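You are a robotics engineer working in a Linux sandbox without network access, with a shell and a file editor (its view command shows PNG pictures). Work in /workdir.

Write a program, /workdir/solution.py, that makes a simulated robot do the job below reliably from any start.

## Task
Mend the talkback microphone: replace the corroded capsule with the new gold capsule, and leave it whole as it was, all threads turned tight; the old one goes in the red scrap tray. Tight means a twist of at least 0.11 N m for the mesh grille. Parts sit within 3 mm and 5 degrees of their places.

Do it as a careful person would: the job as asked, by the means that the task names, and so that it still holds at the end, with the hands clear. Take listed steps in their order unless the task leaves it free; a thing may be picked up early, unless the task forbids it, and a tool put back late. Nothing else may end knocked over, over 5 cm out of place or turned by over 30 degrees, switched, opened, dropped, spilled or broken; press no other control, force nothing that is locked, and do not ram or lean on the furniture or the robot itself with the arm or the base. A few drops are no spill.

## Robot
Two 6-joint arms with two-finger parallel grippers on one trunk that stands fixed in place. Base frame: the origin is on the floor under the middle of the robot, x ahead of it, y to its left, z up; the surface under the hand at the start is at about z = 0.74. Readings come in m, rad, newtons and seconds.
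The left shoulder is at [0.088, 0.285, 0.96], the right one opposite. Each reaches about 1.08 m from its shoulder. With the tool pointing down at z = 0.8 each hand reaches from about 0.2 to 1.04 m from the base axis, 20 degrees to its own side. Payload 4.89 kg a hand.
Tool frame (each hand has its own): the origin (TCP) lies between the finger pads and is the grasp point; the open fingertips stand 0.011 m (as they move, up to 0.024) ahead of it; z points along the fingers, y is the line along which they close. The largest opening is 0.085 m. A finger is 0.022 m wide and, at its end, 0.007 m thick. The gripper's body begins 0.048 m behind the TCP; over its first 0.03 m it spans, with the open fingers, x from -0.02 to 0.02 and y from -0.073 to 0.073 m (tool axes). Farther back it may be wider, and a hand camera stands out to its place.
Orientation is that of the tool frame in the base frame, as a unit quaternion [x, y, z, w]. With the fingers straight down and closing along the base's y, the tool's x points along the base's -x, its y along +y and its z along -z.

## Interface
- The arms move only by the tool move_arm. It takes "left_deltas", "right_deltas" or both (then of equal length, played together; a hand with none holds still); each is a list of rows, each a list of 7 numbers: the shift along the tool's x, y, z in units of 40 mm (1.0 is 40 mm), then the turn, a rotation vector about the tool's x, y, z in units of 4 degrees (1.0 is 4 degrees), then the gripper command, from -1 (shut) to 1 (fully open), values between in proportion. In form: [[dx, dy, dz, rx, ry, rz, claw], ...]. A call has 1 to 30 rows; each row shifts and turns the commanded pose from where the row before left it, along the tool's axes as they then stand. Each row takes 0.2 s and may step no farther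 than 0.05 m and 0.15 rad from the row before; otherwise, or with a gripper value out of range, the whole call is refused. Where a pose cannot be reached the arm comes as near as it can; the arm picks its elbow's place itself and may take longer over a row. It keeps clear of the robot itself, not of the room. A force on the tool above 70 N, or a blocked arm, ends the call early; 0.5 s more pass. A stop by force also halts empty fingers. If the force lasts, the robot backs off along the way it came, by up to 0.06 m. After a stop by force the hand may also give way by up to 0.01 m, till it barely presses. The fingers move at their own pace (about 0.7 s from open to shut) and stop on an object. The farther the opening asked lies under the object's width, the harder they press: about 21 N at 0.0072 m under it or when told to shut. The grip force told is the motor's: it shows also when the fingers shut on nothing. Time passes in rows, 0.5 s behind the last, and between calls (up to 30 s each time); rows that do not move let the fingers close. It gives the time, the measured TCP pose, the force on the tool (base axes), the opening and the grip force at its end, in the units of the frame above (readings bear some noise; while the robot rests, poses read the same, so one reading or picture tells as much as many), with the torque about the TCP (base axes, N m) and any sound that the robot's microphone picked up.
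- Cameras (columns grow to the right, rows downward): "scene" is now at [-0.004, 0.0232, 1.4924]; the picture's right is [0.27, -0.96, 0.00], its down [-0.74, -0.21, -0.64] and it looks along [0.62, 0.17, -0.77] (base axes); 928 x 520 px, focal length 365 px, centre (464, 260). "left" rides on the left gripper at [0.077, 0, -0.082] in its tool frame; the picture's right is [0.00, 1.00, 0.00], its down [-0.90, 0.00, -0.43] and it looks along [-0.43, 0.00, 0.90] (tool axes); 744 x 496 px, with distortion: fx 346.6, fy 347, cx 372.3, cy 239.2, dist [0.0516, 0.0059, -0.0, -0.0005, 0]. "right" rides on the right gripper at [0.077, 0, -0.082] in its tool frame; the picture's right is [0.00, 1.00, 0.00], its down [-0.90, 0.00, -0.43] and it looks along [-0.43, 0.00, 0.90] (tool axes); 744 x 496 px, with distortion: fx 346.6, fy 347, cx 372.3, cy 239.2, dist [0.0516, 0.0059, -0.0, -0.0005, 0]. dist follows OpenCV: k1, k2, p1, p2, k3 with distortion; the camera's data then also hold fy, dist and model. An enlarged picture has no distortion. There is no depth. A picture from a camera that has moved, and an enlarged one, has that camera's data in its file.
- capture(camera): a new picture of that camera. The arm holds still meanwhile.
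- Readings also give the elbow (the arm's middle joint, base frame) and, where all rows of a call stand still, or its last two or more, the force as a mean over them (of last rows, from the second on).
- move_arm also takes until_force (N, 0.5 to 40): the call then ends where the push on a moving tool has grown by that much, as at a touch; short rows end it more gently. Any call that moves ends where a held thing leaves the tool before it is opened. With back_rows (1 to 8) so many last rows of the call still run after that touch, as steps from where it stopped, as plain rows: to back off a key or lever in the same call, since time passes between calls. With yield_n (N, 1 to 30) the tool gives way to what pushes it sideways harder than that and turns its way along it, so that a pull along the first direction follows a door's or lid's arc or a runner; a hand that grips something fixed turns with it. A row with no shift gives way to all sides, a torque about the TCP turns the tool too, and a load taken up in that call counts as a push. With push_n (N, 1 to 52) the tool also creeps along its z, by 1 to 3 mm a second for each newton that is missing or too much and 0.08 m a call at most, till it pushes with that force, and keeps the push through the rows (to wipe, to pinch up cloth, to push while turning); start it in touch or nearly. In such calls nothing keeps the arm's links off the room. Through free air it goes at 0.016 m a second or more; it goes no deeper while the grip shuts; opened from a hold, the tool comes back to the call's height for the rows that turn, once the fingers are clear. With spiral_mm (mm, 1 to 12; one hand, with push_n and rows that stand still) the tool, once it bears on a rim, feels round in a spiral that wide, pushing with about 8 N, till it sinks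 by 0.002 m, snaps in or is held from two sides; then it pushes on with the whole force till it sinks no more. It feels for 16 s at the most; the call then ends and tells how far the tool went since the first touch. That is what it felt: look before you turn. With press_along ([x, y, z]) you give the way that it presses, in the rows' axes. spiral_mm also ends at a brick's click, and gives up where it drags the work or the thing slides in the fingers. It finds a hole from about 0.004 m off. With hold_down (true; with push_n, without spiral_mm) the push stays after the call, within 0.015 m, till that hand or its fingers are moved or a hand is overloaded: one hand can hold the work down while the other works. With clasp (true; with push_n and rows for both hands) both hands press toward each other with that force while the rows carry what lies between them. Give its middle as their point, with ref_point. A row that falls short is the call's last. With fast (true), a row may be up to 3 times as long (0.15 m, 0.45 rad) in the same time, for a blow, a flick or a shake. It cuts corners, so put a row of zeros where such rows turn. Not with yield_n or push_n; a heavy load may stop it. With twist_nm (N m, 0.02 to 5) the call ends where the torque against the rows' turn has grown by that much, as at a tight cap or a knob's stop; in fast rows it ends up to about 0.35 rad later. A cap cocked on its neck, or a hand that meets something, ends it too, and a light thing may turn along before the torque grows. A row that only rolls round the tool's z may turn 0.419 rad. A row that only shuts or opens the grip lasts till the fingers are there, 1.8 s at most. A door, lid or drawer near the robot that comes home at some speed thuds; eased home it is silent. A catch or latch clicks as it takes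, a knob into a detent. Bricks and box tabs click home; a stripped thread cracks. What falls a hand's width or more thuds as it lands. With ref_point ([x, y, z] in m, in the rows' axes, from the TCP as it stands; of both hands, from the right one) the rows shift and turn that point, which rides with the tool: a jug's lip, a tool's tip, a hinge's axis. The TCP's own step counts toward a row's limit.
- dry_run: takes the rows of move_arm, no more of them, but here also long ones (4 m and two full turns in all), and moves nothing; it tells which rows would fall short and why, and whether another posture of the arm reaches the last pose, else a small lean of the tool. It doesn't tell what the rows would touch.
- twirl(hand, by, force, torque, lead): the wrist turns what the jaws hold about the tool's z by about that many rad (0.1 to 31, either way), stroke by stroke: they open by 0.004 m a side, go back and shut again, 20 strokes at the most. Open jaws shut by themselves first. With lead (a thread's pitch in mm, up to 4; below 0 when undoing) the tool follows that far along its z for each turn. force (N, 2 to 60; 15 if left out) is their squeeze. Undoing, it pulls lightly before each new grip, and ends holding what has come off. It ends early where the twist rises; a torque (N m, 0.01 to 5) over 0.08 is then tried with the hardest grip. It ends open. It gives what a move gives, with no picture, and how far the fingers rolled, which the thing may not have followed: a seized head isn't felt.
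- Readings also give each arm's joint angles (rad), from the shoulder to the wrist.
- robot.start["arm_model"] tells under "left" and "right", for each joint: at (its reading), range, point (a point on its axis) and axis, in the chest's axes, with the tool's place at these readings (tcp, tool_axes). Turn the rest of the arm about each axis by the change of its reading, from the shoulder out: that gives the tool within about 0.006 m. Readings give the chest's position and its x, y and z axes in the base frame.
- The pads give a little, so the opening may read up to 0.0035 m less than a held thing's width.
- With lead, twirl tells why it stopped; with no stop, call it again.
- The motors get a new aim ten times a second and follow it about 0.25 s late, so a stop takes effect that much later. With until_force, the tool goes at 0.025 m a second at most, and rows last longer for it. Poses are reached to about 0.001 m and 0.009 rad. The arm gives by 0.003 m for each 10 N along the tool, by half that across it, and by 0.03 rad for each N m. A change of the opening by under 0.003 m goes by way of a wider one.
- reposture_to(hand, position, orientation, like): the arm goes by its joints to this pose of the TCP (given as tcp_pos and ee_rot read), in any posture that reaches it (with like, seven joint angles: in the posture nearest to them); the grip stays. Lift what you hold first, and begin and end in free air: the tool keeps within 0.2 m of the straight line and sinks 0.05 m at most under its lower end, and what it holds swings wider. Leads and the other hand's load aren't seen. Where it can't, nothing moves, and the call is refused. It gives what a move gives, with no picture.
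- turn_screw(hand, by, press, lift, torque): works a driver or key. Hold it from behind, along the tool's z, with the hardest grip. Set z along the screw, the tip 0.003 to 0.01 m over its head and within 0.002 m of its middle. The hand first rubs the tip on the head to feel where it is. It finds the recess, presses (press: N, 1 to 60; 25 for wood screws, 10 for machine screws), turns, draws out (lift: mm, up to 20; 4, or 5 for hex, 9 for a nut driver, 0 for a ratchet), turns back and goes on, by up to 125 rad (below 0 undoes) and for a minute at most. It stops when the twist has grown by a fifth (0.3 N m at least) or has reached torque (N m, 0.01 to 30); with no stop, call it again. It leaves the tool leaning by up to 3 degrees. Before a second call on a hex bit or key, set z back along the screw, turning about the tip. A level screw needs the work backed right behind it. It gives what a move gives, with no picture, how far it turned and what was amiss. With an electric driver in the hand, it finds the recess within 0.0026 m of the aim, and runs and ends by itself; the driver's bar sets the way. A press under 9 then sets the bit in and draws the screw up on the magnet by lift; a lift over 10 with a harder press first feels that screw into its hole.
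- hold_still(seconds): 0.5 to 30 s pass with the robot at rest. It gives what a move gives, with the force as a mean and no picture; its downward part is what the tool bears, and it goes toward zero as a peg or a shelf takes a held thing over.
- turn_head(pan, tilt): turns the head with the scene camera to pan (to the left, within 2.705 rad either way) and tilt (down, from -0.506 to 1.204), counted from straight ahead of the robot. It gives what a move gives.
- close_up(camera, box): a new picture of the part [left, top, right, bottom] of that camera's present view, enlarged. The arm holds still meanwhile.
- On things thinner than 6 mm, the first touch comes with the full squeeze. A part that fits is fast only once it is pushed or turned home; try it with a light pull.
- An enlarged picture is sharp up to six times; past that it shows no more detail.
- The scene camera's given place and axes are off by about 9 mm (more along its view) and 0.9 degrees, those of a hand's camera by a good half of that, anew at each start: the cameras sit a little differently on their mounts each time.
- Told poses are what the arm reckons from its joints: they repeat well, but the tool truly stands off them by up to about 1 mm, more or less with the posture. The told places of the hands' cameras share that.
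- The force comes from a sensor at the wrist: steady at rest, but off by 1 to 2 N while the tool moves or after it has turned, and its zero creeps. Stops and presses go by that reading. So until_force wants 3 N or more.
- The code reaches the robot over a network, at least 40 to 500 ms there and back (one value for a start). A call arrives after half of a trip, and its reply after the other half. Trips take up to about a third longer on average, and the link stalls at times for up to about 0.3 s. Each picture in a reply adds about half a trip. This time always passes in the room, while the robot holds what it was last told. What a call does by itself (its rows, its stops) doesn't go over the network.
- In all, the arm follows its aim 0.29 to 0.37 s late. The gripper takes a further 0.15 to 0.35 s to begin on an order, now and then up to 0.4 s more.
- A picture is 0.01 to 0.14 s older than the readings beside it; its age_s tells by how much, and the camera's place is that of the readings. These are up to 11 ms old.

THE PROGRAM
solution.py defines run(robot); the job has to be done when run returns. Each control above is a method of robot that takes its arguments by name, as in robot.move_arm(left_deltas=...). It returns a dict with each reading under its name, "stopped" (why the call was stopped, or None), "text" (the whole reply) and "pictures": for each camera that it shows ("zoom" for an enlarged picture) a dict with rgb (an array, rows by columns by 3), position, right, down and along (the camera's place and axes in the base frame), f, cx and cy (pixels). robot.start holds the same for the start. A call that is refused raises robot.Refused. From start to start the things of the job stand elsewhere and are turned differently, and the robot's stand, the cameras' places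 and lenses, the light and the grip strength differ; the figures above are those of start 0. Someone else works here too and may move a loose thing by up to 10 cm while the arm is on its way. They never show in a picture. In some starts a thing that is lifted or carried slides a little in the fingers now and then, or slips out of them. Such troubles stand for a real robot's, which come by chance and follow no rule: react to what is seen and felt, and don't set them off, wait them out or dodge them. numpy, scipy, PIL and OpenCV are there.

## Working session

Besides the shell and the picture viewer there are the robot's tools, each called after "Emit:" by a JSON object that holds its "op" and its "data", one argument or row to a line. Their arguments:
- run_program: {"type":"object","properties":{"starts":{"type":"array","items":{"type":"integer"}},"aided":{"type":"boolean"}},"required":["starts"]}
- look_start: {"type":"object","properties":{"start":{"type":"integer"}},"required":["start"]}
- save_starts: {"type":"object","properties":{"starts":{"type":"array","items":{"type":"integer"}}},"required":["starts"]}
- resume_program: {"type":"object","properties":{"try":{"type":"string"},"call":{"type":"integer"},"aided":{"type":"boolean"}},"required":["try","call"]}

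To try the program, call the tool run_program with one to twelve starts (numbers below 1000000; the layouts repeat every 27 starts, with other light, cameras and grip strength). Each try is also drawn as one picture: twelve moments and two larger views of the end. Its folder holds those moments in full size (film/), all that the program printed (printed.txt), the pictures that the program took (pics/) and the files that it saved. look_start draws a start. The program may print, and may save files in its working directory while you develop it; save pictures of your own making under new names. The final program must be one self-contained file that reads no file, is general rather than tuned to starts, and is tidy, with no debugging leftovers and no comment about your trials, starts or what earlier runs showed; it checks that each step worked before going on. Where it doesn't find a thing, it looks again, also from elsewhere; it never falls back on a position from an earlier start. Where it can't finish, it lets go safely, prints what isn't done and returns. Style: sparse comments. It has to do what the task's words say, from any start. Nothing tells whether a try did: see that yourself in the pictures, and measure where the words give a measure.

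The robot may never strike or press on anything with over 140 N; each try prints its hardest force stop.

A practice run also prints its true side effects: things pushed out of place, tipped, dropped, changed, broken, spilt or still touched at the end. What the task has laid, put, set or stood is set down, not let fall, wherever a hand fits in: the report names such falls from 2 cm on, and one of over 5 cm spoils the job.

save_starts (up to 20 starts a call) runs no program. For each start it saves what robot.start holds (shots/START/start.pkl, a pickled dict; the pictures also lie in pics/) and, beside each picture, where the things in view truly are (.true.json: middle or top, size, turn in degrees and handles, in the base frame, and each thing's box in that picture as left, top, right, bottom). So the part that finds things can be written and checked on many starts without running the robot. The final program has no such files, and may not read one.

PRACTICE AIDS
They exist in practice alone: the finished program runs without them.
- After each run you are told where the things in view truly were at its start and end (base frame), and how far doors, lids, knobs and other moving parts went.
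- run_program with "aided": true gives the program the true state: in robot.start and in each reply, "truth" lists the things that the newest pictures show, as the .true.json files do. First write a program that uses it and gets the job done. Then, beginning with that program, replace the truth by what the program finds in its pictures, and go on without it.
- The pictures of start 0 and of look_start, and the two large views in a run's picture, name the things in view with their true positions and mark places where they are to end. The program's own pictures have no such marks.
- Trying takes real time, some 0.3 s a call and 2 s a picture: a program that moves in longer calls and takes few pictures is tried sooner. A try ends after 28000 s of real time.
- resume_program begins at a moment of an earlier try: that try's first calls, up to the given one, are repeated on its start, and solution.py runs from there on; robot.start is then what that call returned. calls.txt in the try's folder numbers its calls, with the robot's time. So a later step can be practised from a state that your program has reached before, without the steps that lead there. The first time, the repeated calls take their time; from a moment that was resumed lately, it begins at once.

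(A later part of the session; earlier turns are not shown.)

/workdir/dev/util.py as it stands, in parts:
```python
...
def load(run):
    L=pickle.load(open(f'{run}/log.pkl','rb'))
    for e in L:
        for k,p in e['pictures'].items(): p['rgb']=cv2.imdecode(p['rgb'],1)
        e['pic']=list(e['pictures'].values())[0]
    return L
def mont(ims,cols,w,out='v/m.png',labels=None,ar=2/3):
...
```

```bash
cd /workdir && cat dev/g_job.py; cat dev/p_drop.py dev/p_short.py dev/tr.sh dev/sum.sh dev/ed.py
```

```text
class Repair(Handler):
    """The job itself. Each step is chosen by what a fresh look shows on top of the microphone."""

    PITCH = 0.001
    TURNS = 3
    STROKE = 5.4

    def __init__(self, robot):
        super().__init__(robot)
        self.scrapped = self.lined = self.tight = self.checked = False

    def snapped(self):
        """The capsule snaps as it seats, and pops if it is levered loose again."""
        return self.scrapped and self.link.heard.rfind("snap") > self.link.heard.rfind("pop")

    def left_to_do(self):
        steps = {"corroded capsule into the scrap tray": self.scrapped,
                 "gold capsule snapped in": self.snapped(),
                 "foam liner put back": self.lined,
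                 "mesh grille screwed back on tight": self.tight,
                 "last check": self.checked}
        return [step for step, done in steps.items() if not done]

    def survey(self):
        bench = self.bench
        for self.arm in self.arms:
            self.rest()
        wanted = bench.mic, bench.tray, bench.new
        for whole, view in self.overviews():
            bench.note(whole, 1.5)
            for thing in wanted:
                if not thing.pose:
                    for spot in self.spot(view, thing, np.array([0.65, 0, TABLE]), 0.55)[:1]:
                        thing.pose = thing.resting(spot)
            bench.note(view, 1.5)
            if all(thing.pose for thing in wanted):
                self.arms.sort(key=lambda arm: apart(arm.base, bench.mic.near))
                return
        raise Trouble("the microphone, the tray or the gold capsule is not in sight")

    def top_part(self):
        """What is uppermost on the microphone, or None if its neck is bare."""
        bench, mic = self.bench, self.bench.mic
        self.use(self.arms[0])
        self.find(mic, self.measure_stand)
        parts = bench.new if self.scrapped else bench.old, bench.liner, bench.grille
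        capsule_rim = at_height(mic.near, NECK) + lathe((11, 25))
        for roll in (0, 1.2, -1.2):
            view = self.view_of(at_height(mic.near, NECK + 0.022), 0.08, roll, 0.045)
            if sample(view.masks["blue"], view.project(capsule_rim)).mean() > 0.25:
                return None
            play = 0.002 if roll else 0.0001
            thing, pose, support = likeliest(
                (thing, *refine([view], thing, thing.resting(mic.near, foot),
                                (play, play, 0.004), (20 * play, 20 * play, 0), 0.005))
                for thing in parts for foot in np.arange(thing.seat, thing.entry + 0.005, 0.009))
            if support > 0.5:
                thing.pose = Pose(pose.pos, np.eye(3)) if pose.tilt() < 0.1 else pose
                return thing
        raise Trouble("what is on the microphone cannot be made out")

    def straddle_grille(self):
        grille = self.bench.grille
        pos = at_height(grille.near, grille.span()[0] + grille.hold + 0.012)
        self.straddle(grille, Plan(0, self.arm, self.arm.posed(pos)))

    def comes_along(self):
        """Tries the grille with a light pull."""
        arm = self.arm
        self.close_on(self.bench.grille)
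        start = arm.told
        arm.move(start.raised(0.01), speed=0.007, until_force=8, yield_n=1)
        if arm.told.pos[2] - start.pos[2] < 0.003:
            self.let_go()
        return bool(self.held)

    def unscrew(self):
        """Undoes the grille stroke by stroke, and ends holding it."""
        arm, grille = self.arm, self.bench.grille
        turns = self.TURNS - (grille.span()[0] - grille.seat) / self.PITCH
        self.straddle_grille()
        for stroke in range(8):
            if stroke * self.STROKE > 2 * np.pi * round(turns) - 0.1 and self.comes_along():
                return
            arm.spin(self.STROKE / 2 - arm.roll(arm.told))
            self.close_on(grille)
            arm.spin(-self.STROKE, step=0.2)
            self.let_go()
        raise Trouble("the mesh grille does not come off its thread")

    def take_off_grille(self):
        grille = self.bench.grille
        self.tight = False
        if grille.span()[0] > grille.seat + 0.006:
            self.park(grille)
        else:
            self.unscrew()
            self.lift()
            self.put_aside()

    def scrap(self, loose):
        bench = self.bench
        self.find(bench.tray, self.measure_stand)
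        if loose:
            self.find(bench.old, self.measure_part)
        floor = TABLE + 0.004
        plan = cheapest(self.plan(arm, bench.old, at_height(bench.tray.near, floor)) for arm in self.arms)
        if not plan.arm:
            self.park(bench.old)
            return
        self.pick(bench.old, plan)
        self.bring_over(bench.tray, floor + 0.045, plan.axes)
        self.set_down(bench.tray.near, floor, plan.axes)
        self.scrapped = self.in_tray()

    def in_tray(self):
        bench = self.bench
        self.find(bench.tray, self.measure_stand)
        bench.old.near = bench.tray.near
        self.find(bench.old, self.measure_part)
        inside = np.all(np.abs(bench.tray.pose.inverse().carry(bench.old.near)[:2]) < (0.03, 0.04))
        return inside and bench.old.span()[0] < TABLE + 0.01

    def offer(self, thing, arms, most_lean):
        """Fetches a part and lines it up on the microphone, just short of touching."""
        mic = self.bench.mic
        axes = self.fetch(thing, arms, most_lean)
        self.bring_over(mic, thing.entry + 0.022, axes)
        self.check_hold()
        goal = self.over(mic.near, thing.entry + 0.003, axes)
        if self.arm.move(goal, speed=0.025, until_force=4):
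            self.arm.align(goal)
        self.check_grip()

    def sunk(self, level):
        """Whether the held part's foot is down at a level."""
        self.check_grip()
        if abs(self.foot() - level) > 0.002:
            self.check_hold()
        return self.foot() < level + 0.002

    def snap_in(self):
        self.arm.push_down(10, 5, spiral_mm=4)
        if not (self.sunk(self.held.seat) and self.snapped()):
            raise Trouble("the gold capsule did not snap in")
        self.release()

    def press_capsule(self):
        new = self.bench.new
        if new.pose.tilt() > 0 or apart(new.near, self.bench.mic.near) > 0.003:
            self.park(new)
            return
        self.straddle(new, self.plan(self.arm, new, at_height(new.near, TABLE + 0.12)))
        self.close_on(new)
        self.snap_in()

    def slide_on(self, level):
        """Lets the held part sink with a light push, giving way sideways."""
        for _ in range(5):
            before = self.arm.pose().pos[2]
            self.arm.push_down(4, 15, yield_n=1)
            self.check_grip()
            if self.foot() < level + 0.0007 or before - self.arm.pose().pos[2] < 0.001:
                break
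        return self.sunk(level)

    def fit_liner(self):
        liner = self.bench.liner
        self.offer(liner, self.arms[:1], 0)
        if not self.slide_on(liner.seat):
            raise Trouble("the foam liner did not slide over the capsule")
        self.release()

    def fit_grille(self):
        grille = self.bench.grille
        self.offer(grille, self.arms[:1], 0)
        thread = grille.seat + self.TURNS * self.PITCH
        if not self.slide_on(thread) and self.foot() < NECK + 0.003:
            self.arm.push_down(6, 5, spiral_mm=2.5)
        if not self.sunk(thread):
            raise Trouble("the mesh grille did not reach its thread")
        self.release()

    def tighten(self):
        arm, grille = self.arm, self.bench.grille
        self.straddle_grille()
        if not any(arm.twirl(by=22, force=25, lead=1000 * self.PITCH, torque=0.17) for _ in range(2)):
            raise Trouble("the thread of the mesh grille does not take")
        # The sensor's zero shifts as the wrist rolls, so the twist is measured in small steps.
        arm.grip(0)
        zero = arm.read("torque")[2]
        for _ in range(20):
            arm.spin(0.03)
            if arm.read("torque")[2] - zero > 0.25:
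                break
        twist = arm.read("torque")[2]
        arm.grip(grille.opening)
        self.tight = twist - arm.read("torque")[2] > 0.16
        self.withdraw(grille.span()[1])
        if not self.tight:
            raise Trouble("the mesh grille does not get tight")

    def step(self):
        bench = self.bench
        if any(thing.near is None for thing in (bench.mic, bench.tray, bench.new)):
            self.survey()
        top = self.top_part()
        proud = top.span()[0] - top.seat if top else 0
        if top is not bench.grille:
            self.lined = top is bench.liner and self.snapped() and proud < 0.003
        if top in (bench.old, None) and not self.scrapped:
            self.scrap(loose=top is None)
        elif top is None:
            self.offer(bench.new, self.arms, 30)
            self.snap_in()
        elif top is bench.new and not self.snapped():
            self.press_capsule()
        elif top is bench.new:
            self.fit_liner()
        elif top is bench.liner and not self.lined:
            self.park(bench.liner)
        elif top is bench.liner:
            self.fit_grille()
        elif not self.snapped() or proud > (0.002 if self.tight else 0.006):
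            self.take_off_grille()
        elif not self.tight:
            self.tighten()
        elif self.in_tray():
            self.checked = True
        else:
            self.scrap(loose=True)

    def recover(self):
        for _ in range(3):
            try:
                self.free_hand()
                return
            except Trouble as trouble:
                print(f"While freeing the hand: {trouble}.")
        if self.held:
            self.arm.move(self.arm.told.raised(TABLE - self.foot()), speed=0.025, until_force=4)
            self.release()


def run(robot):
    repair = Repair(robot)
    setbacks = 0
    try:
        for _ in range(30):
            if repair.checked or setbacks > 10:
                break
            try:
                repair.step()
            except Trouble as trouble:
                print(f"Setback: {trouble}.")
                setbacks += 1
                repair.recover()
        repair.rest()
    except Trouble as trouble:
        print(f"Stopped: {trouble}.")
    missing = repair.left_to_do()
    print("Not done: " + "; ".join(missing) + "." if missing else "The microphone is mended.")

def _patch(L):
    rng=np.random.default_rng(int(L.start['pictures']['scene']['rgb'][::7,::7].sum())+SALT)
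    left={n:k for n,k in DROPS.items()}; wait={}
    f=Handler.check_grip
    def g(s):
        t=s.held
        if t and left.get(t.name,0)>0 and L.tag.split('/')[-1] in ('lift','put_aside','park','bring_over') and s.foot()>TABLE+0.03 and (apart(s.carried().pos,s.bench.mic.near)>0.03 or s.foot()>t.seat+0.012):
            wait.setdefault(t.name,int(rng.integers(0,SPAN)))
            wait[t.name]-=1
            if wait[t.name]<0:
                del wait[t.name]; left[t.name]-=1
                L.say('DROP',t.name,s.carried().pos); print('DROP',t.name,s.carried().pos,L.n)
                s.arm.grip(0.06); s.arm.grip(0)
        f(s)
    Handler.check_grip=g

def _patch(L):
    f=Repair.recover; n=[0]
    def g(s):
        n[0]+=1
        if n[0]>2: raise RuntimeError('enough')
        f(s)
    Repair.recover=g
#!/bin/bash
# tr.sh run from to
awk -v a=$2 -v b=$3 '/^[0-9]/{n=$1} n>=a && n<=b' runs/$1/trace.txt | grep -v 'close_up\|> find\|> measure_stand.*True\|sightings .view,mic\|> lift\|> release\|> step\|> straddle\|> set_down\|> offer\|> bring_over\|free_spot' | sed "s/ cpu[0-9.]*//; s/^  */ /; s/'press_along': [^]]*\], //" | { if [ -z "$R" ]; then grep -v '> refine'; else cat; fi; } | cut -c1-${W:-260}
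#!/bin/bash
# summary of a run's trace
for r in "$@"; do echo "== $r"; grep '> top_part\|> locate\|> check_hold\|> calibrate\|> sunk\|> align\|!! step\|comes_along \[\|heard\|> park\|twirl' $r/trace.txt | sed 's/ cpu.*//; s/^ *//' | cut -c1-${W:-170}; done
def sub(f,a,b):
    f='dev/'+f if '/' not in f else f
    s=open(f).read(); assert s.count(a)==1,(f,a,s.count(a)); open(f,'w').write(s.replace(a,b))
```

```bash
cd /workdir && cat dev/logger.py dev/harness.py; cat dev/util.py | head -60; ls runs | tail -15; ls runs/022_start18
```

```text
import pickle as _pk
np.set_printoptions(precision=4, suppress=True, linewidth=220)
class Logged:
    def __init__(s, robot, verbose=True):
        s._r=robot; s.start=robot.start; s.Refused=robot.Refused; s.log=[]; s.truth={}; s.tag=''; s.n=0; s.f=open('trace.txt','w'); s.read=robot.start
        s._note('start',{},robot.start)
    def say(s,*a):
        print(*a,file=s.f,flush=True)
    def _note(s,name,kw,r):
        known=('clock','left_','right_','chest','head pan','left joints','right joints','taken')
        if 'clock' in r: s.read=r
        h=kw.get('hand') or ('left' if 'left_deltas' in kw else 'right' if 'right_deltas' in kw else None)
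        opts={k:(np.round(v,3).tolist() if not isinstance(v,str) else v) for k,v in kw.items() if 'deltas' not in k and k!='hand'}
        extra=[l.replace('the commanded pose now lies on the row\'s line, as far along as the tool got','').replace('the commanded pose is now the measured one','').replace('the force on the tool changed by as much as was asked','touch') for l in r['text'].split('\n') if not l.startswith(known) and 'of its own' not in l]
        if h and 'clock' in r:
            s.say(s.n,s.tag,name,r['clock'],h,r[h+'_tcp_pos'],'q6',r[h+'_joint angles'][6],'F',r.get(h+'_mean force',r[h+'_contact_force']),'Tz',r[h+'_torque'][2],'gap',r[h+'_finger_gap'],r[h+'_grip_force'],opts or '',extra or '')
        else: s.say(s.n,s.tag,name,opts,extra or '')
        for t in r.get('truth') or []:
            if 'centre' in t and 'shirt' not in t['name']:
                o=s.truth.get(t['name'])
                if o is None or any(o[k]!=t[k] for k in ('centre','tilt')+(('yaw',) if 'talkback' in t['name'] else ())): s.say('      T',t['name'],t['centre'],t['yaw'],t['tilt'],t['foot_top_z'])
                s.truth[t['name']]=t
        if r.get('pictures'):
            e=dict(n=s.n,tag=s.tag,name=name,kw=kw,truth=dict(s.truth),fresh=[t['name'] for t in r.get('truth') or []],read={k:v for k,v in s.read.items() if k not in('pictures','truth')},pictures={})
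            for k,p in r['pictures'].items():
                q=dict(p); q['rgb']=cv2.imencode('.png',p['rgb'],[cv2.IMWRITE_PNG_COMPRESSION,1])[1]; e['pictures'][k]=q
            s.log.append(e)
    def __getattr__(s,name):
        def f(**kw):
            s.n+=1
            r=getattr(s._r,name)(**kw); s._note(name,kw,r); return r
        return f
    def save(s):
        _pk.dump(s.log,open('log.pkl','wb'))

import sys as _sys, time as _time, traceback as _tb
_run=run
def _fmt(x):
    if isinstance(x,Thing): return x.name
    if isinstance(x,Plan): return f'Plan({x.cost:.2f},{x.arm and x.arm.side},{x.grasp and _fmt(x.grasp)},roll {x.arm and x.arm.roll(x.grasp).round(2)},{x.spot})'
    if isinstance(x,Pose): return f'P({x.pos},{np.degrees(x.tilt()):.1f})'
    if isinstance(x,Arm): return x.side
    if isinstance(x,View): return 'view'
    if isinstance(x,(float,np.floating)): return f'{x:.4f}'
    if isinstance(x,np.ndarray): return str(x) if x.ndim==1 else 'M'
    if isinstance(x,(list,tuple)): return '['+','.join(_fmt(y) for y in x)+']'
    if callable(x): return getattr(x,'__name__','f')
    return str(x) if not isinstance(x,(Handler,Bench)) else ''
def run(robot):
    L=Logged(robot); stack=[]; G=globals()
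    TN={'microphone':'talkback microphone','scrap tray':'red scrap tray'}
    def err(t,p):
        T=L.truth.get(TN.get(t.name,t.name))
        return f" ERR {t.name} {((p.pos-T['centre'])*1000).round(1)} tilt {np.degrees(p.tilt()):.1f}/{T['tilt']}" if T and p else ''
    def wrap(f,name):
        def g(*a,**k):
            stack.append(name); L.tag='/'.join(stack[1:]); t=_time.process_time()
            try: r=f(*a,**k)
            except Trouble as e: L.say('  '*len(stack),'!!',name,e); raise
            finally: stack.pop(); L.tag='/'.join(stack[1:])
            if name=='refine' and (('locate' in stack) or (stack[-1]=='top_part' and r[1]<0.4) or (stack[-1]=='check_hold' and r[1]<0.3)): return r
            x=''
            if name in('refine','locate'): x=err(a[1],r[0]); a=a[1:3]
            if name=='check_hold': x=f' hold {a[0].hold.pos*1000}'+err(a[0].held,a[0].carried())
            if name=='calibrate': x=f' mount {a[0].arm.mount*1000}'+err(a[1],a[1].pose)
            if name=='fit':
                if stack[-1]!='calibrate': return r
                a=()
            if name=='align': x=f' miss {(a[0].pose().pos-a[1].pos)*1000}'; a=()
            if name=='sunk': x=f' foot {a[0].foot():.4f}'
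            L.say('  '*len(stack),'>',name,_fmt(a),'->',_fmt(r),x,f'cpu{_time.process_time()-t:.1f}')
            return r
        return g
    for n in ('refine','locate','sightings','fit'): G[n]=wrap(G[n],n)
    for c,ns in ((Handler,'calibrate find measure_stand measure_part plan straddle check_hold bring_over set_down park fetch put_aside free_hand lift release'),(Repair,'step survey top_part unscrew scrap in_tray comes_along offer sunk snap_in press_capsule fit_liner fit_grille tighten recover'),(Arm,'align'),(Bench,'free_spot')):
        for n in ns.split(): setattr(c,n,wrap(getattr(c,n),n))
    if '_patch' in G: _patch(L)
    try: _run(L)
    except Exception: _tb.print_exc(file=_sys.stdout)
    finally: L.save()
import pickle, cv2, numpy as np, glob
np.set_printoptions(precision=4,suppress=True,linewidth=220)
def load(run):
    L=pickle.load(open(f'{run}/log.pkl','rb'))
    for e in L:
        for k,p in e['pictures'].items(): p['rgb']=cv2.imdecode(p['rgb'],1)
        e['pic']=list(e['pictures'].values())[0]
    return L
def mont(ims,cols,w,out='v/m.png',labels=None,ar=2/3):
    o=[]
    for i,im in enumerate(ims):
        if im.ndim==2: im=np.dstack([im]*3)
        h=int(w*ar); s=min(w/im.shape[1],h/im.shape[0])
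        im=cv2.resize(im,None,fx=s,fy=s,interpolation=cv2.INTER_AREA if s<1 else cv2.INTER_LINEAR)
        c=np.zeros((h,w,3),np.uint8); c[:min(h,im.shape[0]),:min(w,im.shape[1])]=im[:h,:w,::-1]
        if labels: cv2.putText(c,str(labels[i]),(3,14),0,0.45,(0,255,255),1)
        o.append(c)
    while len(o)%cols: o.append(o[0]*0)
    cv2.imwrite(out,np.vstack([np.hstack(o[i:i+cols]) for i in range(0,len(o),cols)]))
021_start2
021_start22
021_start25
021_start3
021_start5
021_start9
022_start16
022_start18
022_start19
022_start20
022_start21
022_start23
022_start6
022_start7
022_start8
calls.txt
film
film.png
log.pkl
pics
printed.txt
solution.py
trace.txt
```

```bash
cd /workdir && for s in 8 16 18 21 23; do echo == $s; cat runs/022_start$s/printed.txt | cut -c1-200; done
```

```text
== 8
DROP mesh grille [0.5504 0.2201 0.8978] 42
Setback: the mesh grille is not in the fingers.
DROP foam liner [0.6992 0.1553 0.884 ] 55
Setback: the foam liner is not in the fingers.
DROP corroded capsule [0.8258 0.0524 0.8804] 87
Setback: the corroded capsule is not in the fingers.
Setback: the hand was stopped on its way.
While freeing the hand: the hand was stopped on its way.
While freeing the hand: the hand was stopped on its way.
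While freeing the hand: the hand was stopped on its way.
Setback: the hand was stopped on its way.
Setback: the hand was stopped on its way.
Setback: the hand was stopped on its way.
Setback: the hand was stopped on its way.
Setback: the hand was stopped on its way.
Setback: the hand was stopped on its way.
Setback: the hand was stopped on its way.
Not done: foam liner put back; mesh grille screwed back on tight; last check.
== 16
DROP foam liner [0.6512 0.1659 0.8847] 56
Setback: the foam liner is not in the fingers.
DROP corroded capsule [0.793  0.0144 0.8059] 88
Setback: the corroded capsule is not in the fingers.
Setback: the hand was stopped on its way.
Setback: the hand was stopped on its way.
Setback: the hand was stopped on its way.
Setback: the hand was stopped on its way.
Setback: the hand was stopped on its way.
Setback: the hand was stopped on its way.
Setback: the hand was stopped on its way.
Setback: the hand was stopped on its way.
Setback: the hand was stopped on its way.
Not done: corroded capsule into the scrap tray; gold capsule snapped in; foam liner put back; mesh grille screwed back on tight; last check.
== 18
DROP gold capsule [0.8029 0.1162 0.8899] 101
Setback: the gold capsule is not in the fingers.
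Setback: the gold capsule is not to be found.
Setback: the gold capsule is not to be found.
Setback: the gold capsule is not to be found.
Setback: the gold capsule is not to be found.
Setback: the gold capsule is not to be found.
Setback: the gold capsule is not to be found.
Setback: the gold capsule is not in the fingers.
DROP foam liner [0.6409 0.1008 0.8884] 525
Setback: the foam liner is not in the fingers.
Setback: the mesh grille is not in the fingers.
DROP mesh grille [0.6605 0.1887 0.8877] 598
Setback: the mesh grille is not in the fingers.
Not done: mesh grille screwed back on tight; last check.
== 21
DROP mesh grille [0.5904 0.19   0.8975] 43
Setback: the mesh grille is not in the fingers.
DROP foam liner [0.7047 0.0761 0.8625] 56
Setback: the foam liner is not in the fingers.
DROP corroded capsule [0.705  0.0756 0.8371] 86
Setback: the corroded capsule is not in the fingers.
DROP gold capsule [0.7048 0.077  0.8888] 130
Setback: the gold capsule is not in the fingers.
Setback: the gold capsule is out of reach.
Setback: the gold capsule is out of reach.
Setback: the gold capsule is out of reach.
Setback: the gold capsule is out of reach.
Setback: the gold capsule is out of reach.
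Setback: the gold capsule is out of reach.
Setback: the gold capsule is out of reach.
Not done: gold capsule snapped in; foam liner put back; mesh grille screwed back on tight; last check.
== 23
DROP mesh grille [0.76   0.2301 0.8978] 41
Setback: the mesh grille is not in the fingers.
DROP foam liner [0.688  0.0856 0.8839] 55
Setback: the foam liner is not in the fingers.
DROP corroded capsule [ 0.8666 -0.0607  0.8812] 86
Setback: the corroded capsule is not in the fingers.
DROP gold capsule [0.688  0.0851 0.8463] 133
Setback: the gold capsule is not in the fingers.
The microphone is mended.
```

```bash
cd /workdir && W=220 dev/tr.sh 022_start23 78 112; echo; echo ======; W=220 dev/tr.sh 022_start8 80 112
```

```text
78 scrap/find/measure_stand move_arm 161.6 left [0.8258, -0.0519, 0.908] q6 0.0 F [0.7, 0.2, -0.2] Tz -0.01 gap 0.085 0.1  
 > sightings [view,scrap tray,[ 0.8483 -0.0616  0.74  ],0.0500] -> [[ 0.8691 -0.0622  0.755 ]] 
 > plan [,left,corroded capsule,[ 0.8659 -0.0613  0.744 ]] -> Plan(1.60,left,P([0.684  0.0863 0.84  ],160.0),roll 0.0,[ 0.8659 -0.0613  0.744 ]) 
 > plan [,right,corroded capsule,[ 0.8659 -0.0613  0.744 ]] -> Plan(2.87,right,P([0.688  0.0851 0.837 ],180.0),roll -0.0,[ 0.8659 -0.0613  0.744 ]) 
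80 scrap/straddle move_arm 164.8 left [0.6837, 0.087, 0.8798] q6 -0.005 F [0.4, -0.2, -0.4] Tz 0.02 gap 0.0441 0.0  
82 scrap/straddle move_arm 167.6 left [0.6843, 0.0867, 0.84] q6 -0.005 F [-0.3, 0.0, 0.4] Tz 0.01 gap 0.0441 0.1 {'until_force': 7} 
 > align [] -> None  miss [-0.0978  0.4442 -0.015 ]
83 scrap move_arm 169.1 left [0.6842, 0.0865, 0.8401] q6 -0.005 F [-0.1, -0.9, 0.3] Tz -0.02 gap 0.0242 22.1 {'yield_n': 1} 
84 scrap/lift move_arm 170.8 left [0.6845, 0.0867, 0.8593] q6 -0.005 F [-0.2, -0.3, -0.9] Tz 0.0 gap 0.0242 22.1  ['heard: pop']
 T corroded capsule [0.688, 0.086, 0.836] -86.0 0 [0.819, 0.853]
85 scrap/bring_over move_arm 172.3 left [0.6841, 0.0867, 0.9031] q6 -0.005 F [0.6, 0.0, -1.2] Tz -0.04 gap 0.0242 21.6  
 T corroded capsule [0.688, 0.086, 0.88] -86.0 0 [0.863, 0.897]
86 scrap/bring_over move_arm 175.6 left [0.8636, -0.0575, 0.9033] q6 -0.44 F [-0.7, -1.0, -0.5] Tz 0.03 gap 0.0242 22.2  
 T corroded capsule [0.866, -0.06, 0.88] -115.0 0 [0.863, 0.897]
DROP corroded capsule [ 0.8666 -0.0607  0.8812]
87 scrap/bring_over move_arm 177.1 left [0.8636, -0.0575, 0.9032] q6 -0.44 F [-0.76, -1.03, -0.65] Tz 0.02 gap 0.0608 0.1  ['heard: thud']
 T corroded capsule [0.866, -0.06, 0.761] -116.0 0 [0.744, 0.778]
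88 scrap/bring_over move_arm 178.9 left [0.8636, -0.0575, 0.9032] q6 -0.44 F [-0.81, -0.89, -0.51] Tz 0.02 gap 0.0 13.5  
 !! bring_over the corroded capsule is not in the fingers
 !! scrap the corroded capsule is not in the fingers
 !! step the corroded capsule is not in the fingers
89 free_hand move_arm 180.2 left [0.8636, -0.0575, 0.9032] q6 -0.44 F [-0.65, -1.06, -0.65] Tz 0.03 gap 0.0121 0.1  
90 free_hand move_arm 181.1 left [0.8637, -0.0574, 0.9085] q6 -0.44 F [-0.7, -1.4, -0.2] Tz 0.04 gap 0.0121 0.1  
 > free_hand [] -> None 
 > recover [] -> None 
91 top_part/find/measure_stand move_arm 185.1 left [0.6877, 0.086, 0.9107] q6 0.009 F [0.9, 0.4, -0.3] Tz -0.03 gap 0.085 0.0  
93 top_part move_arm 186.3 left [0.6878, 0.0859, 0.9105] q6 0.007 F [1.5, 0.3, -0.3] Tz -0.03 gap 0.085 0.1  
 > top_part [] -> None 
95 scrap/find/measure_stand move_arm 188.9 left [0.8441, -0.0502, 0.9076] q6 0.002 F [-0.4, 0.1, -0.8] Tz -0.03 gap 0.085 0.0  
 > sightings [view,scrap tray,[ 0.8659 -0.0613  0.74  ],0.0500] -> [[ 0.8688 -0.0622  0.755 ]] 
97 scrap/find/measure_part move_arm 192.3 left [0.8499, -0.052, 0.8696] q6 -0.998 F [-0.5, -1.5, 0.7] Tz -0.04 gap 0.085 0.1  
 > sightings [view,corroded capsule,[ 0.8666 -0.0607  0.7611],0.0500,[microphone,scrap tray,foam liner,gold capsule]] -> [[ 0.8694 -0.0651  0.7611]] 
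99 scrap/find/measure_part move_arm 196.5 left [0.853, -0.0567, 0.8698] q6 0.405 F [0.6, 1.3, -0.7] Tz -0.03 gap 0.085 0.0  
 > sightings [view,corroded capsule,[ 0.8694 -0.0651  0.7611],0.0500,[microphone,scrap tray,foam liner,gold capsule]] -> [[ 0.8742 -0.0605  0.7611]] 
 > locate [corroded capsule,[ 0.867  -0.0598  0.7719]] -> [P([ 0.8668 -0.0606  0.762 ],0.8),0.7907]  ERR corroded capsule [ 0.8 -0.6  1. ] tilt 0.8/0
 > measure_part [,corroded capsule,[ 0.8666 -0.0607  0.74  ]] -> True 
 > plan [,left,corroded capsule,[ 0.8667 -0.0616  0.744 ]] -> Plan(0.97,left,P([ 0.8635 -0.0581  0.784 ],160.0),roll 0.27,[ 0.8667 -0.0616  0.744 ]) 
 > plan [,right,corroded capsule,[ 0.8667 -0.0616  0.744 ]] -> Plan(2.00,right,P([ 0.8668 -0.0606  0.781 ],180.0),roll 0.0,[ 0.8667 -0.0616  0.744 ]) 
101 scrap/straddle move_arm 200.2 left [0.8641, -0.0567, 0.8245] q6 -0.269 F [-0.1, -0.4, -0.5] Tz 0.0 gap 0.0445 0.2  
103 scrap/straddle move_arm 203.1 left [0.8649, -0.0565, 0.7842] q6 -0.269 F [0.0, -0.4, -0.1] Tz 0.02 gap 0.0445 0.1 {'until_force': 7} 
104 scrap/straddle/align move_arm 204.0 left [0.8643, -0.0585, 0.7841] q6 -0.274 F [0.1, 0.3, 0.1] Tz -0.03 gap 0.0445 0.0  
 > align [] -> None  miss [ 0.3155 -0.0631  0.0763]
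105 scrap move_arm 205.6 left [0.8636, -0.0586, 0.7842] q6 -0.274 F [-0.2, -0.2, -0.3] Tz 0.01 gap 0.0238 21.3 {'yield_n': 1} 
 T corroded capsule [0.865, -0.06, 0.761] -116.0 0 [0.744, 0.778]
106 scrap/lift move_arm 207.1 left [0.8645, -0.0585, 0.7959] q6 -0.274 F [-0.1, -0.8, -0.7] Tz 0.02 gap 0.0238 22.5  
 T corroded capsule [0.866, -0.06, 0.773] -116.0 0 [0.756, 0.79]
107 scrap/bring_over move_arm 208.2 left [0.8638, -0.0593, 0.8279] q6 -0.274 F [-0.4, -0.6, -0.4] Tz 0.02 gap 0.0238 21.5  
 T corroded capsule [0.866, -0.061, 0.805] -116.0 1 [0.788, 0.822]
 > check_hold [] -> None  hold [ 3.5803  0.0001 22.307 ] ERR corroded capsule [ 1.2 -0.9  0.7] tilt 0.2/1
110 scrap/set_down move_arm 213.5 left [0.8643, -0.0593, 0.7841] q6 -0.274 F [0.2, -0.2, 0.7] Tz 0.01 gap 0.0238 21.4 {'until_force': 4} ['stopped in row 20 (left hand): touch; ']
 T corroded capsule [0.866, -0.061, 0.761] -116.0 0 [0.744, 0.778]
111 scrap/set_down/release move_arm 214.8 left [0.8643, -0.0593, 0.7841] q6 -0.274 F [0.21, -0.16, 0.26] Tz 0.0 gap 0.0406 0.1  
112 scrap/set_down/release move_arm 216.3 left [0.8638, -0.0593, 0.8189] q6 -0.274 F [0.1, -0.1, -0.3] Tz -0.01 gap 0.0406 0.2  

======
 > sightings [view,scrap tray,[0.8143 0.075  0.74  ],0.0500] -> [[0.8276 0.0522 0.755 ]] 
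 > plan [,left,corroded capsule,[0.8256 0.0526 0.744 ]] -> Plan(0.88,left,P([0.6989 0.1551 0.837 ],180.0),roll -0.26,[0.8256 0.0526 0.744 ]) 
 > plan [,right,corroded capsule,[0.8256 0.0526 0.744 ]] -> Plan(3.20,right,P([0.6971 0.154  0.8387],170.0),roll 0.0,[0.8256 0.0526 0.744 ]) 
81 scrap/straddle move_arm 189.4 left [0.6982, 0.1555, 0.8806] q6 0.26 F [-1.0, 0.2, -0.8] Tz 0.0 gap 0.044 0.1  
83 scrap/straddle move_arm 193.2 left [0.6985, 0.1553, 0.8376] q6 0.258 F [0.1, -0.4, 0.8] Tz 0.02 gap 0.044 0.1 {'until_force': 7} 
 > align [] -> None  miss [-0.2933  0.1718  0.6019]
84 scrap move_arm 195.7 left [0.6985, 0.1552, 0.8378] q6 0.258 F [-0.1, 0.3, -0.2] Tz 0.0 gap 0.024 38.2 {'yield_n': 1} 
85 scrap/lift move_arm 197.8 left [0.6985, 0.155, 0.8565] q6 0.258 F [-0.7, -0.7, -1.0] Tz -0.04 gap 0.024 39.2  ['heard: pop']
 T corroded capsule [0.699, 0.155, 0.836] -135.0 0 [0.819, 0.853]
86 scrap/bring_over move_arm 199.4 left [0.6982, 0.1553, 0.9004] q6 0.258 F [-0.1, 0.5, -2.0] Tz -0.02 gap 0.0236 39.0  
 T corroded capsule [0.698, 0.155, 0.88] -143.0 0 [0.863, 0.897]
87 scrap/bring_over move_arm 202.2 left [0.8256, 0.0525, 0.9002] q6 0.096 F [0.4, 1.1, -1.6] Tz 0.0 gap 0.0236 38.6  
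 T corroded capsule [0.826, 0.052, 0.88] -158.0 0 [0.863, 0.897]
DROP corroded capsule [0.8258 0.0524 0.8804]
88 scrap/bring_over move_arm 204.0 left [0.8256, 0.0527, 0.9004] q6 0.087 F [0.03, 0.95, -1.18] Tz -0.01 gap 0.0604 0.0  ['heard: thud']
 T corroded capsule [0.825, 0.052, 0.761] -157.0 0 [0.744, 0.778]
89 scrap/bring_over move_arm 205.9 left [0.8256, 0.0527, 0.9004] q6 0.087 F [0.07, 0.78, -0.72] Tz -0.01 gap 0.0 30.6  
 !! bring_over the corroded capsule is not in the fingers
 !! scrap the corroded capsule is not in the fingers
 !! step the corroded capsule is not in the fingers
90 free_hand move_arm 207.6 left [0.8256, 0.0527, 0.9004] q6 0.087 F [0.29, 0.89, -0.6] Tz -0.02 gap 0.012 0.1  
91 free_hand move_arm 208.8 left [0.8258, 0.0528, 0.9055] q6 0.087 F [0.7, 1.2, -1.4] Tz -0.03 gap 0.012 0.1  
 > free_hand [] -> None 
 > recover [] -> None 
92 top_part/find/measure_stand move_arm 211.2 left [0.699, 0.1555, 0.9098] q6 -0.003 F [1.4, 0.1, -0.7] Tz -0.02 gap 0.0848 0.1  
 > top_part [] -> None 
95 scrap/find/measure_stand move_arm 215.0 left [0.8258, 0.0527, 0.9092] q6 0.003 F [0.6, 0.9, -1.0] Tz -0.01 gap 0.0848 0.0  
 > sightings [view,scrap tray,[0.8256 0.0526 0.74  ],0.0500] -> [[0.8268 0.0515 0.755 ]] 
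97 scrap/find/measure_part move_arm 219.2 left [0.8255, 0.0526, 0.8703] q6 -0.995 F [2.5, 1.7, -0.5] Tz 0.03 gap 0.0848 0.0  
 > sightings [view,corroded capsule,[0.8258 0.0526 0.7611],0.0500,[microphone,scrap tray,foam liner,gold capsule]] -> [[0.8265 0.0481 0.7611]] 
99 scrap/find/measure_part move_arm 224.1 left [0.8263, 0.0486, 0.8703] q6 0.401 F [-1.1, -0.2, -0.6] Tz -0.03 gap 0.0848 0.0  
 > sightings [view,corroded capsule,[0.8265 0.0481 0.7611],0.0500,[microphone,scrap tray,foam liner,gold capsule]] -> [[0.8309 0.054  0.7611]] 
 > locate [corroded capsule,[0.8251 0.0531 0.7729]] -> [P([0.8254 0.0524 0.7619],0.7),0.7925]  ERR corroded capsule [0.4 0.4 0.9] tilt 0.7/0
 > measure_part [,corroded capsule,[0.8258 0.0526 0.74  ]] -> True 
 > plan [,left,corroded capsule,[0.825  0.0528 0.744 ]] -> Plan(0.00,left,P([0.8254 0.0524 0.7809],180.0),roll -0.0,[0.825  0.0528 0.744 ]) 
 > plan [,right,corroded capsule,[0.825  0.0528 0.744 ]] -> Plan(2.41,right,P([0.8234 0.0516 0.7826],170.0),roll -0.0,[0.825  0.0528 0.744 ]) 
101 scrap/straddle move_arm 227.2 left [0.8255, 0.053, 0.8233] q6 0.002 F [0.9, 0.0, -1.1] Tz 0.0 gap 0.044 0.1  
103 scrap/straddle move_arm 231.0 left [0.8256, 0.0526, 0.7799] q6 0.003 F [-1.0, 0.7, 1.0] Tz -0.01 gap 0.044 0.1 {'until_force': 7} 
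 > align [] -> None  miss [ 0.4283  0.1767 -0.9578]
104 scrap move_arm 233.4 left [0.8256, 0.0526, 0.7801] q6 0.003 F [-0.1, -0.4, 0.1] Tz 0.0 gap 0.024 38.9 {'yield_n': 1} 
 T corroded capsule [0.825, 0.053, 0.761] -157.0 1 [0.744, 0.778]
105 scrap/lift move_arm 235.2 left [0.8257, 0.0524, 0.793] q6 0.003 F [0.1, 0.1, -1.4] Tz -0.01 gap 0.024 38.8  
 T corroded capsule [0.825, 0.052, 0.774] -157.0 1 [0.757, 0.791]
106 scrap/bring_over move_arm 236.6 left [0.8245, 0.0533, 0.824] q6 0.003 F [0.7, -0.5, -0.6] Tz -0.01 gap 0.024 38.3  
 T corroded capsule [0.824, 0.053, 0.805] -157.0 1 [0.788, 0.822]
 T corroded capsule [0.824, 0.053, 0.806] -157.0 1 [0.789, 0.823]
 > check_hold [] -> None  hold [ 0.3284 -0.0005 17.3063] ERR corroded capsule [0.1 0.4 0.7] tilt 0.1/1
109 scrap/set_down move_arm 242.9 left [0.8251, 0.0526, 0.78] q6 0.003 F [1.0, 0.7, 1.5] Tz -0.01 gap 0.024 38.9 {'until_force': 4} ['stopped in row 19 (left hand): touch; ']
 T corroded capsule [0.825, 0.053, 0.761] -157.0 1 [0.744, 0.778]
110 scrap/set_down/release move_arm 244.5 left [0.8251, 0.0526, 0.78] q6 0.003 F [1.22, 0.95, 1.01] Tz -0.01 gap 0.0404 0.1  
 T corroded capsule [0.825, 0.053, 0.761] -157.0 0 [0.744, 0.778]
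111 scrap/set_down/release move_arm 246.4 left [0.8251, 0.0525, 0.8194] q6 0.003 F [0.7, 0.4, 0.0] Tz 0.0 gap 0.0404 0.1  
112 scrap/in_tray/find/measure_stand move_arm 248.3 left [0.8246, 0.0534, 0.9098] q6 -0.005 F [0.6, 0.1, -0.6] Tz -0.01 gap 0.0852 0.0  
```

View /workdir/runs/022_start23/film.png

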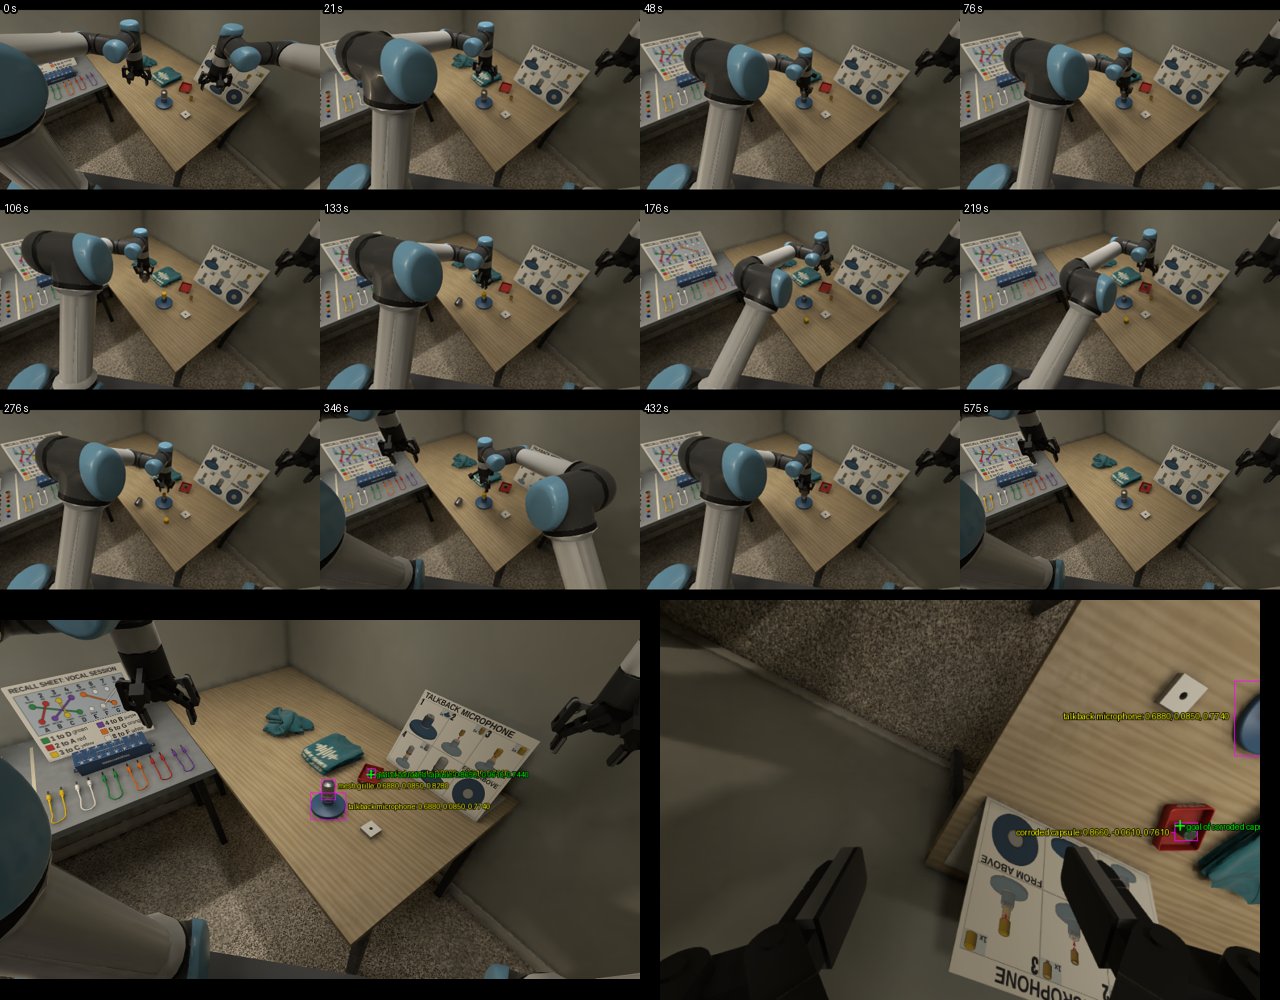

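```bash
cd /workdir && R=1 W=200 dev/tr.sh 022_start18 96 128 | head -70; python3 - <<'E'
import sys; sys.path.insert(0,'dev')
from util import *
L=load('runs/022_start18')
E=[e for e in L if 'top_part' in e['tag'] and 'find' not in e['tag']]
print([e['n'] for e in E])
E=E[3:12]
L2=load('runs/022_start16'); E+= [e for e in L2 if 95<e['n']<106][:3]
mont([e['pic']['rgb'] for e in E],4,320,labels=[(e['n'],e['tag'][-20:]) for e in E])
E
```

```text
96 offer/fetch/straddle move_arm 216.1 left [0.7298, -0.1838, 0.7785] q6 -0.002 F [0.2, -0.1, 0.2] Tz 0.0 gap 0.0441 0.1 {'until_force': 7} 
97 offer/fetch/straddle/align move_arm 217.2 left [0.731, -0.1845, 0.7787] q6 -0.002 F [0.0, 0.1, 0.4] Tz -0.01 gap 0.0441 0.1  
 > align [] -> None  miss [ 0.2268 -0.0072  0.5733]
98 offer/fetch move_arm 218.9 left [0.731, -0.1845, 0.7786] q6 -0.002 F [-0.1, 0.0, 0.1] Tz 0.0 gap 0.0236 40.7 {'yield_n': 1} 
99 offer/fetch/lift move_arm 220.7 left [0.7312, -0.1846, 0.7905] q6 -0.002 F [0.0, -0.1, -0.6] Tz 0.0 gap 0.0236 40.5  
 T gold capsule [0.733, -0.186, 0.769] 90.0 0 [0.752, 0.786]
 > fetch [,gold capsule,[left,right],30] -> M 
100 offer/bring_over move_arm 223.1 left [0.7307, -0.1846, 0.9102] q6 -0.002 F [-0.2, -0.3, -0.8] Tz 0.01 gap 0.0236 40.6  
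 T gold capsule [0.733, -0.186, 0.888] 90.0 0 [0.871, 0.905]
101 offer/bring_over move_arm 227.2 left [0.801, 0.1167, 0.9111] q6 -0.108 F [0.6, -0.2, -0.3] Tz 0.0 gap 0.0236 40.9  
 T gold capsule [0.803, 0.116, 0.889] 105.0 0 [0.872, 0.906]
DROP gold capsule [0.8029 0.1162 0.8899]
102 offer/bring_over move_arm 228.9 left [0.8009, 0.1164, 0.9111] q6 -0.099 F [0.46, -0.02, 0.03] Tz -0.01 gap 0.0604 0.1  
 T gold capsule [0.804, 0.114, 0.82] 11.0 91 [0.803, 0.837]
103 offer/bring_over move_arm 230.8 left [0.801, 0.1165, 0.9111] q6 -0.099 F [0.32, -0.06, 0.09] Tz 0.01 gap 0.0 32.0  
 !! bring_over the gold capsule is not in the fingers
 !! offer the gold capsule is not in the fingers
 !! step the gold capsule is not in the fingers
104 free_hand move_arm 232.3 left [0.801, 0.1165, 0.9111] q6 -0.099 F [0.27, -0.03, 0.05] Tz 0.01 gap 0.0122 0.2  
105 free_hand move_arm 233.4 left [0.801, 0.1165, 0.9156] q6 -0.099 F [0.3, 0.0, 0.2] Tz -0.02 gap 0.0122 0.1  
 > free_hand [] -> None 
 > recover [] -> None 
106 top_part/find/measure_stand move_arm 235.3 left [0.8021, 0.1158, 0.9097] q6 0.003 F [0.7, 0.2, 0.2] Tz 0.0 gap 0.0851 0.1  
 > refine [microphone,P([0.7993 0.117  0.791 ],0.0)] -> [P([0.8039 0.1155 0.791 ],0.0),0.9945]  ERR microphone [-0.1  0.5 17. ] tilt 0.0/0
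 > top_part [] -> None 
109 offer/fetch/find/measure_part move_arm 239.7 left [0.802, 0.1165, 0.8713] q6 -0.998 F [-0.7, 0.0, 0.3] Tz 0.0 gap 0.0851 0.0  
 > sightings [view,gold capsule,[0.8029 0.116  0.7611],0.0500,[microphone,scrap tray,mesh grille,foam liner,corroded capsule]] -> [] 
 > measure_part [,gold capsule,[0.8029 0.116  0.74  ]] -> False 
111 offer/fetch/find move_arm 242.5 left [0.8019, 0.1167, 0.9401] q6 -1.496 F [-0.9, -0.5, -0.2] Tz -0.02 gap 0.0851 0.2  
112 offer/fetch/find capture {'camera': 'left'} 
 > sightings [view,gold capsule,[0.8029 0.116  0.74  ],0.2500,[microphone,scrap tray,mesh grille,foam liner,corroded capsule]] -> [[0.6397 0.1017 0.7611],[0.8045 0.0834 0.7611]] 
113 offer/fetch/find/measure_part move_arm 246.0 left [0.6385, 0.1017, 0.8711] q6 -0.997 F [-0.5, 0.0, 0.0] Tz 0.01 gap 0.0851 0.1  
 > sightings [view,gold capsule,[0.6397 0.1017 0.7611],0.0500,[microphone,scrap tray,mesh grille,foam liner,corroded capsule]] -> [[0.6409 0.1001 0.7611]] 
115 offer/fetch/find/measure_part move_arm 250.7 left [0.6392, 0.1, 0.8711] q6 0.403 F [1.2, 0.6, 0.3] Tz 0.02 gap 0.0851 0.1  
 > sightings [view,gold capsule,[0.6409 0.1001 0.7611],0.0500,[microphone,scrap tray,mesh grille,foam liner,corroded capsule]] -> [[0.6415 0.1007 0.7611]] 
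 > locate [gold capsule,[0.6407 0.1007 0.7629]] -> [P([0.6388 0.1018 0.7774],145.2),0.3647]  ERR gold capsule [-165.2  -12.2  -42.6] tilt 145.2/91
 > measure_part [,gold capsule,[0.6397 0.1017 0.7611]] -> False 
117 offer/fetch/find/measure_part move_arm 254.1 left [0.6389, 0.1004, 0.8857] q6 0.401 F [1.3, 0.3, 0.1] Tz 0.01 gap 0.0851 0.1  
118 offer/fetch/find/measure_part move_arm 258.8 left [0.8031, 0.0836, 0.8858] q6 -1.0 F [-0.5, -0.2, 0.1] Tz 0.0 gap 0.0851 0.1  
119 offer/fetch/find/measure_part move_arm 259.9 left [0.8032, 0.0834, 0.8715] q6 -0.998 F [-0.7, -0.1, 0.1] Tz 0.0 gap 0.0851 0.1  
 > sightings [view,gold capsule,[0.8045 0.0834 0.7611],0.0500,[microphone,scrap tray,mesh grille,foam liner,corroded capsule]] -> [[0.8198 0.0851 0.7611]] 
121 offer/fetch/find/measure_part move_arm 264.5 left [0.8185, 0.0854, 0.9017] q6 0.401 F [1.3, 0.5, 0.5] Tz 0.02 gap 0.0851 0.1  
 > sightings [view,gold capsule,[0.8198 0.0851 0.7611],0.0500,[microphone,scrap tray,mesh grille,foam liner,corroded capsule]] -> [] 
 > measure_part [,gold capsule,[0.8045 0.0834 0.7611]] -> False 
123 offer/fetch/find move_arm 268.6 left [0.8023, 0.1162, 0.9404] q6 1.501 F [2.8, 0.5, 0.8] Tz 0.03 gap 0.0851 0.1  
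124 offer/fetch/find capture {'camera': 'left'} 
 > sightings [view,gold capsule,[0.8029 0.116  0.74  ],0.2500,[microphone,scrap tray,mesh grille,foam liner,corroded capsule]] -> [[0.6398 0.1018 0.7611]] 
125 offer/fetch/find/measure_part move_arm 276.1 left [0.6399, 0.1021, 0.8716] q6 -0.986 F [-0.1, -0.1, -0.3] Tz 0.01 gap 0.0851 0.1  
126 offer/fetch/find/measure_part move_arm 277.2 left [0.6388, 0.1019, 0.8714] q6 -0.993 F [-0.5, -0.1, 0.0] Tz 0.0 gap 0.0851 0.0  
 > sightings [view,gold capsule,[0.6398 0.1018 0.7611],0.0500,[microphone,scrap tray,mesh grille,foam liner,corroded capsule]] -> [[0.6409 0.0998 0.7611]] 
128 offer/fetch/find/measure_part move_arm 281.8 left [0.6399, 0.1001, 0.8713] q6 0.4 F [1.1, 0.0, 0.5] Tz 0.02 gap 0.0851 0.1  
[16, 50, 65, 89, 108, 164, 221, 281, 341, 399, 457, 459, 475, 515, 532, 556, 572]
```

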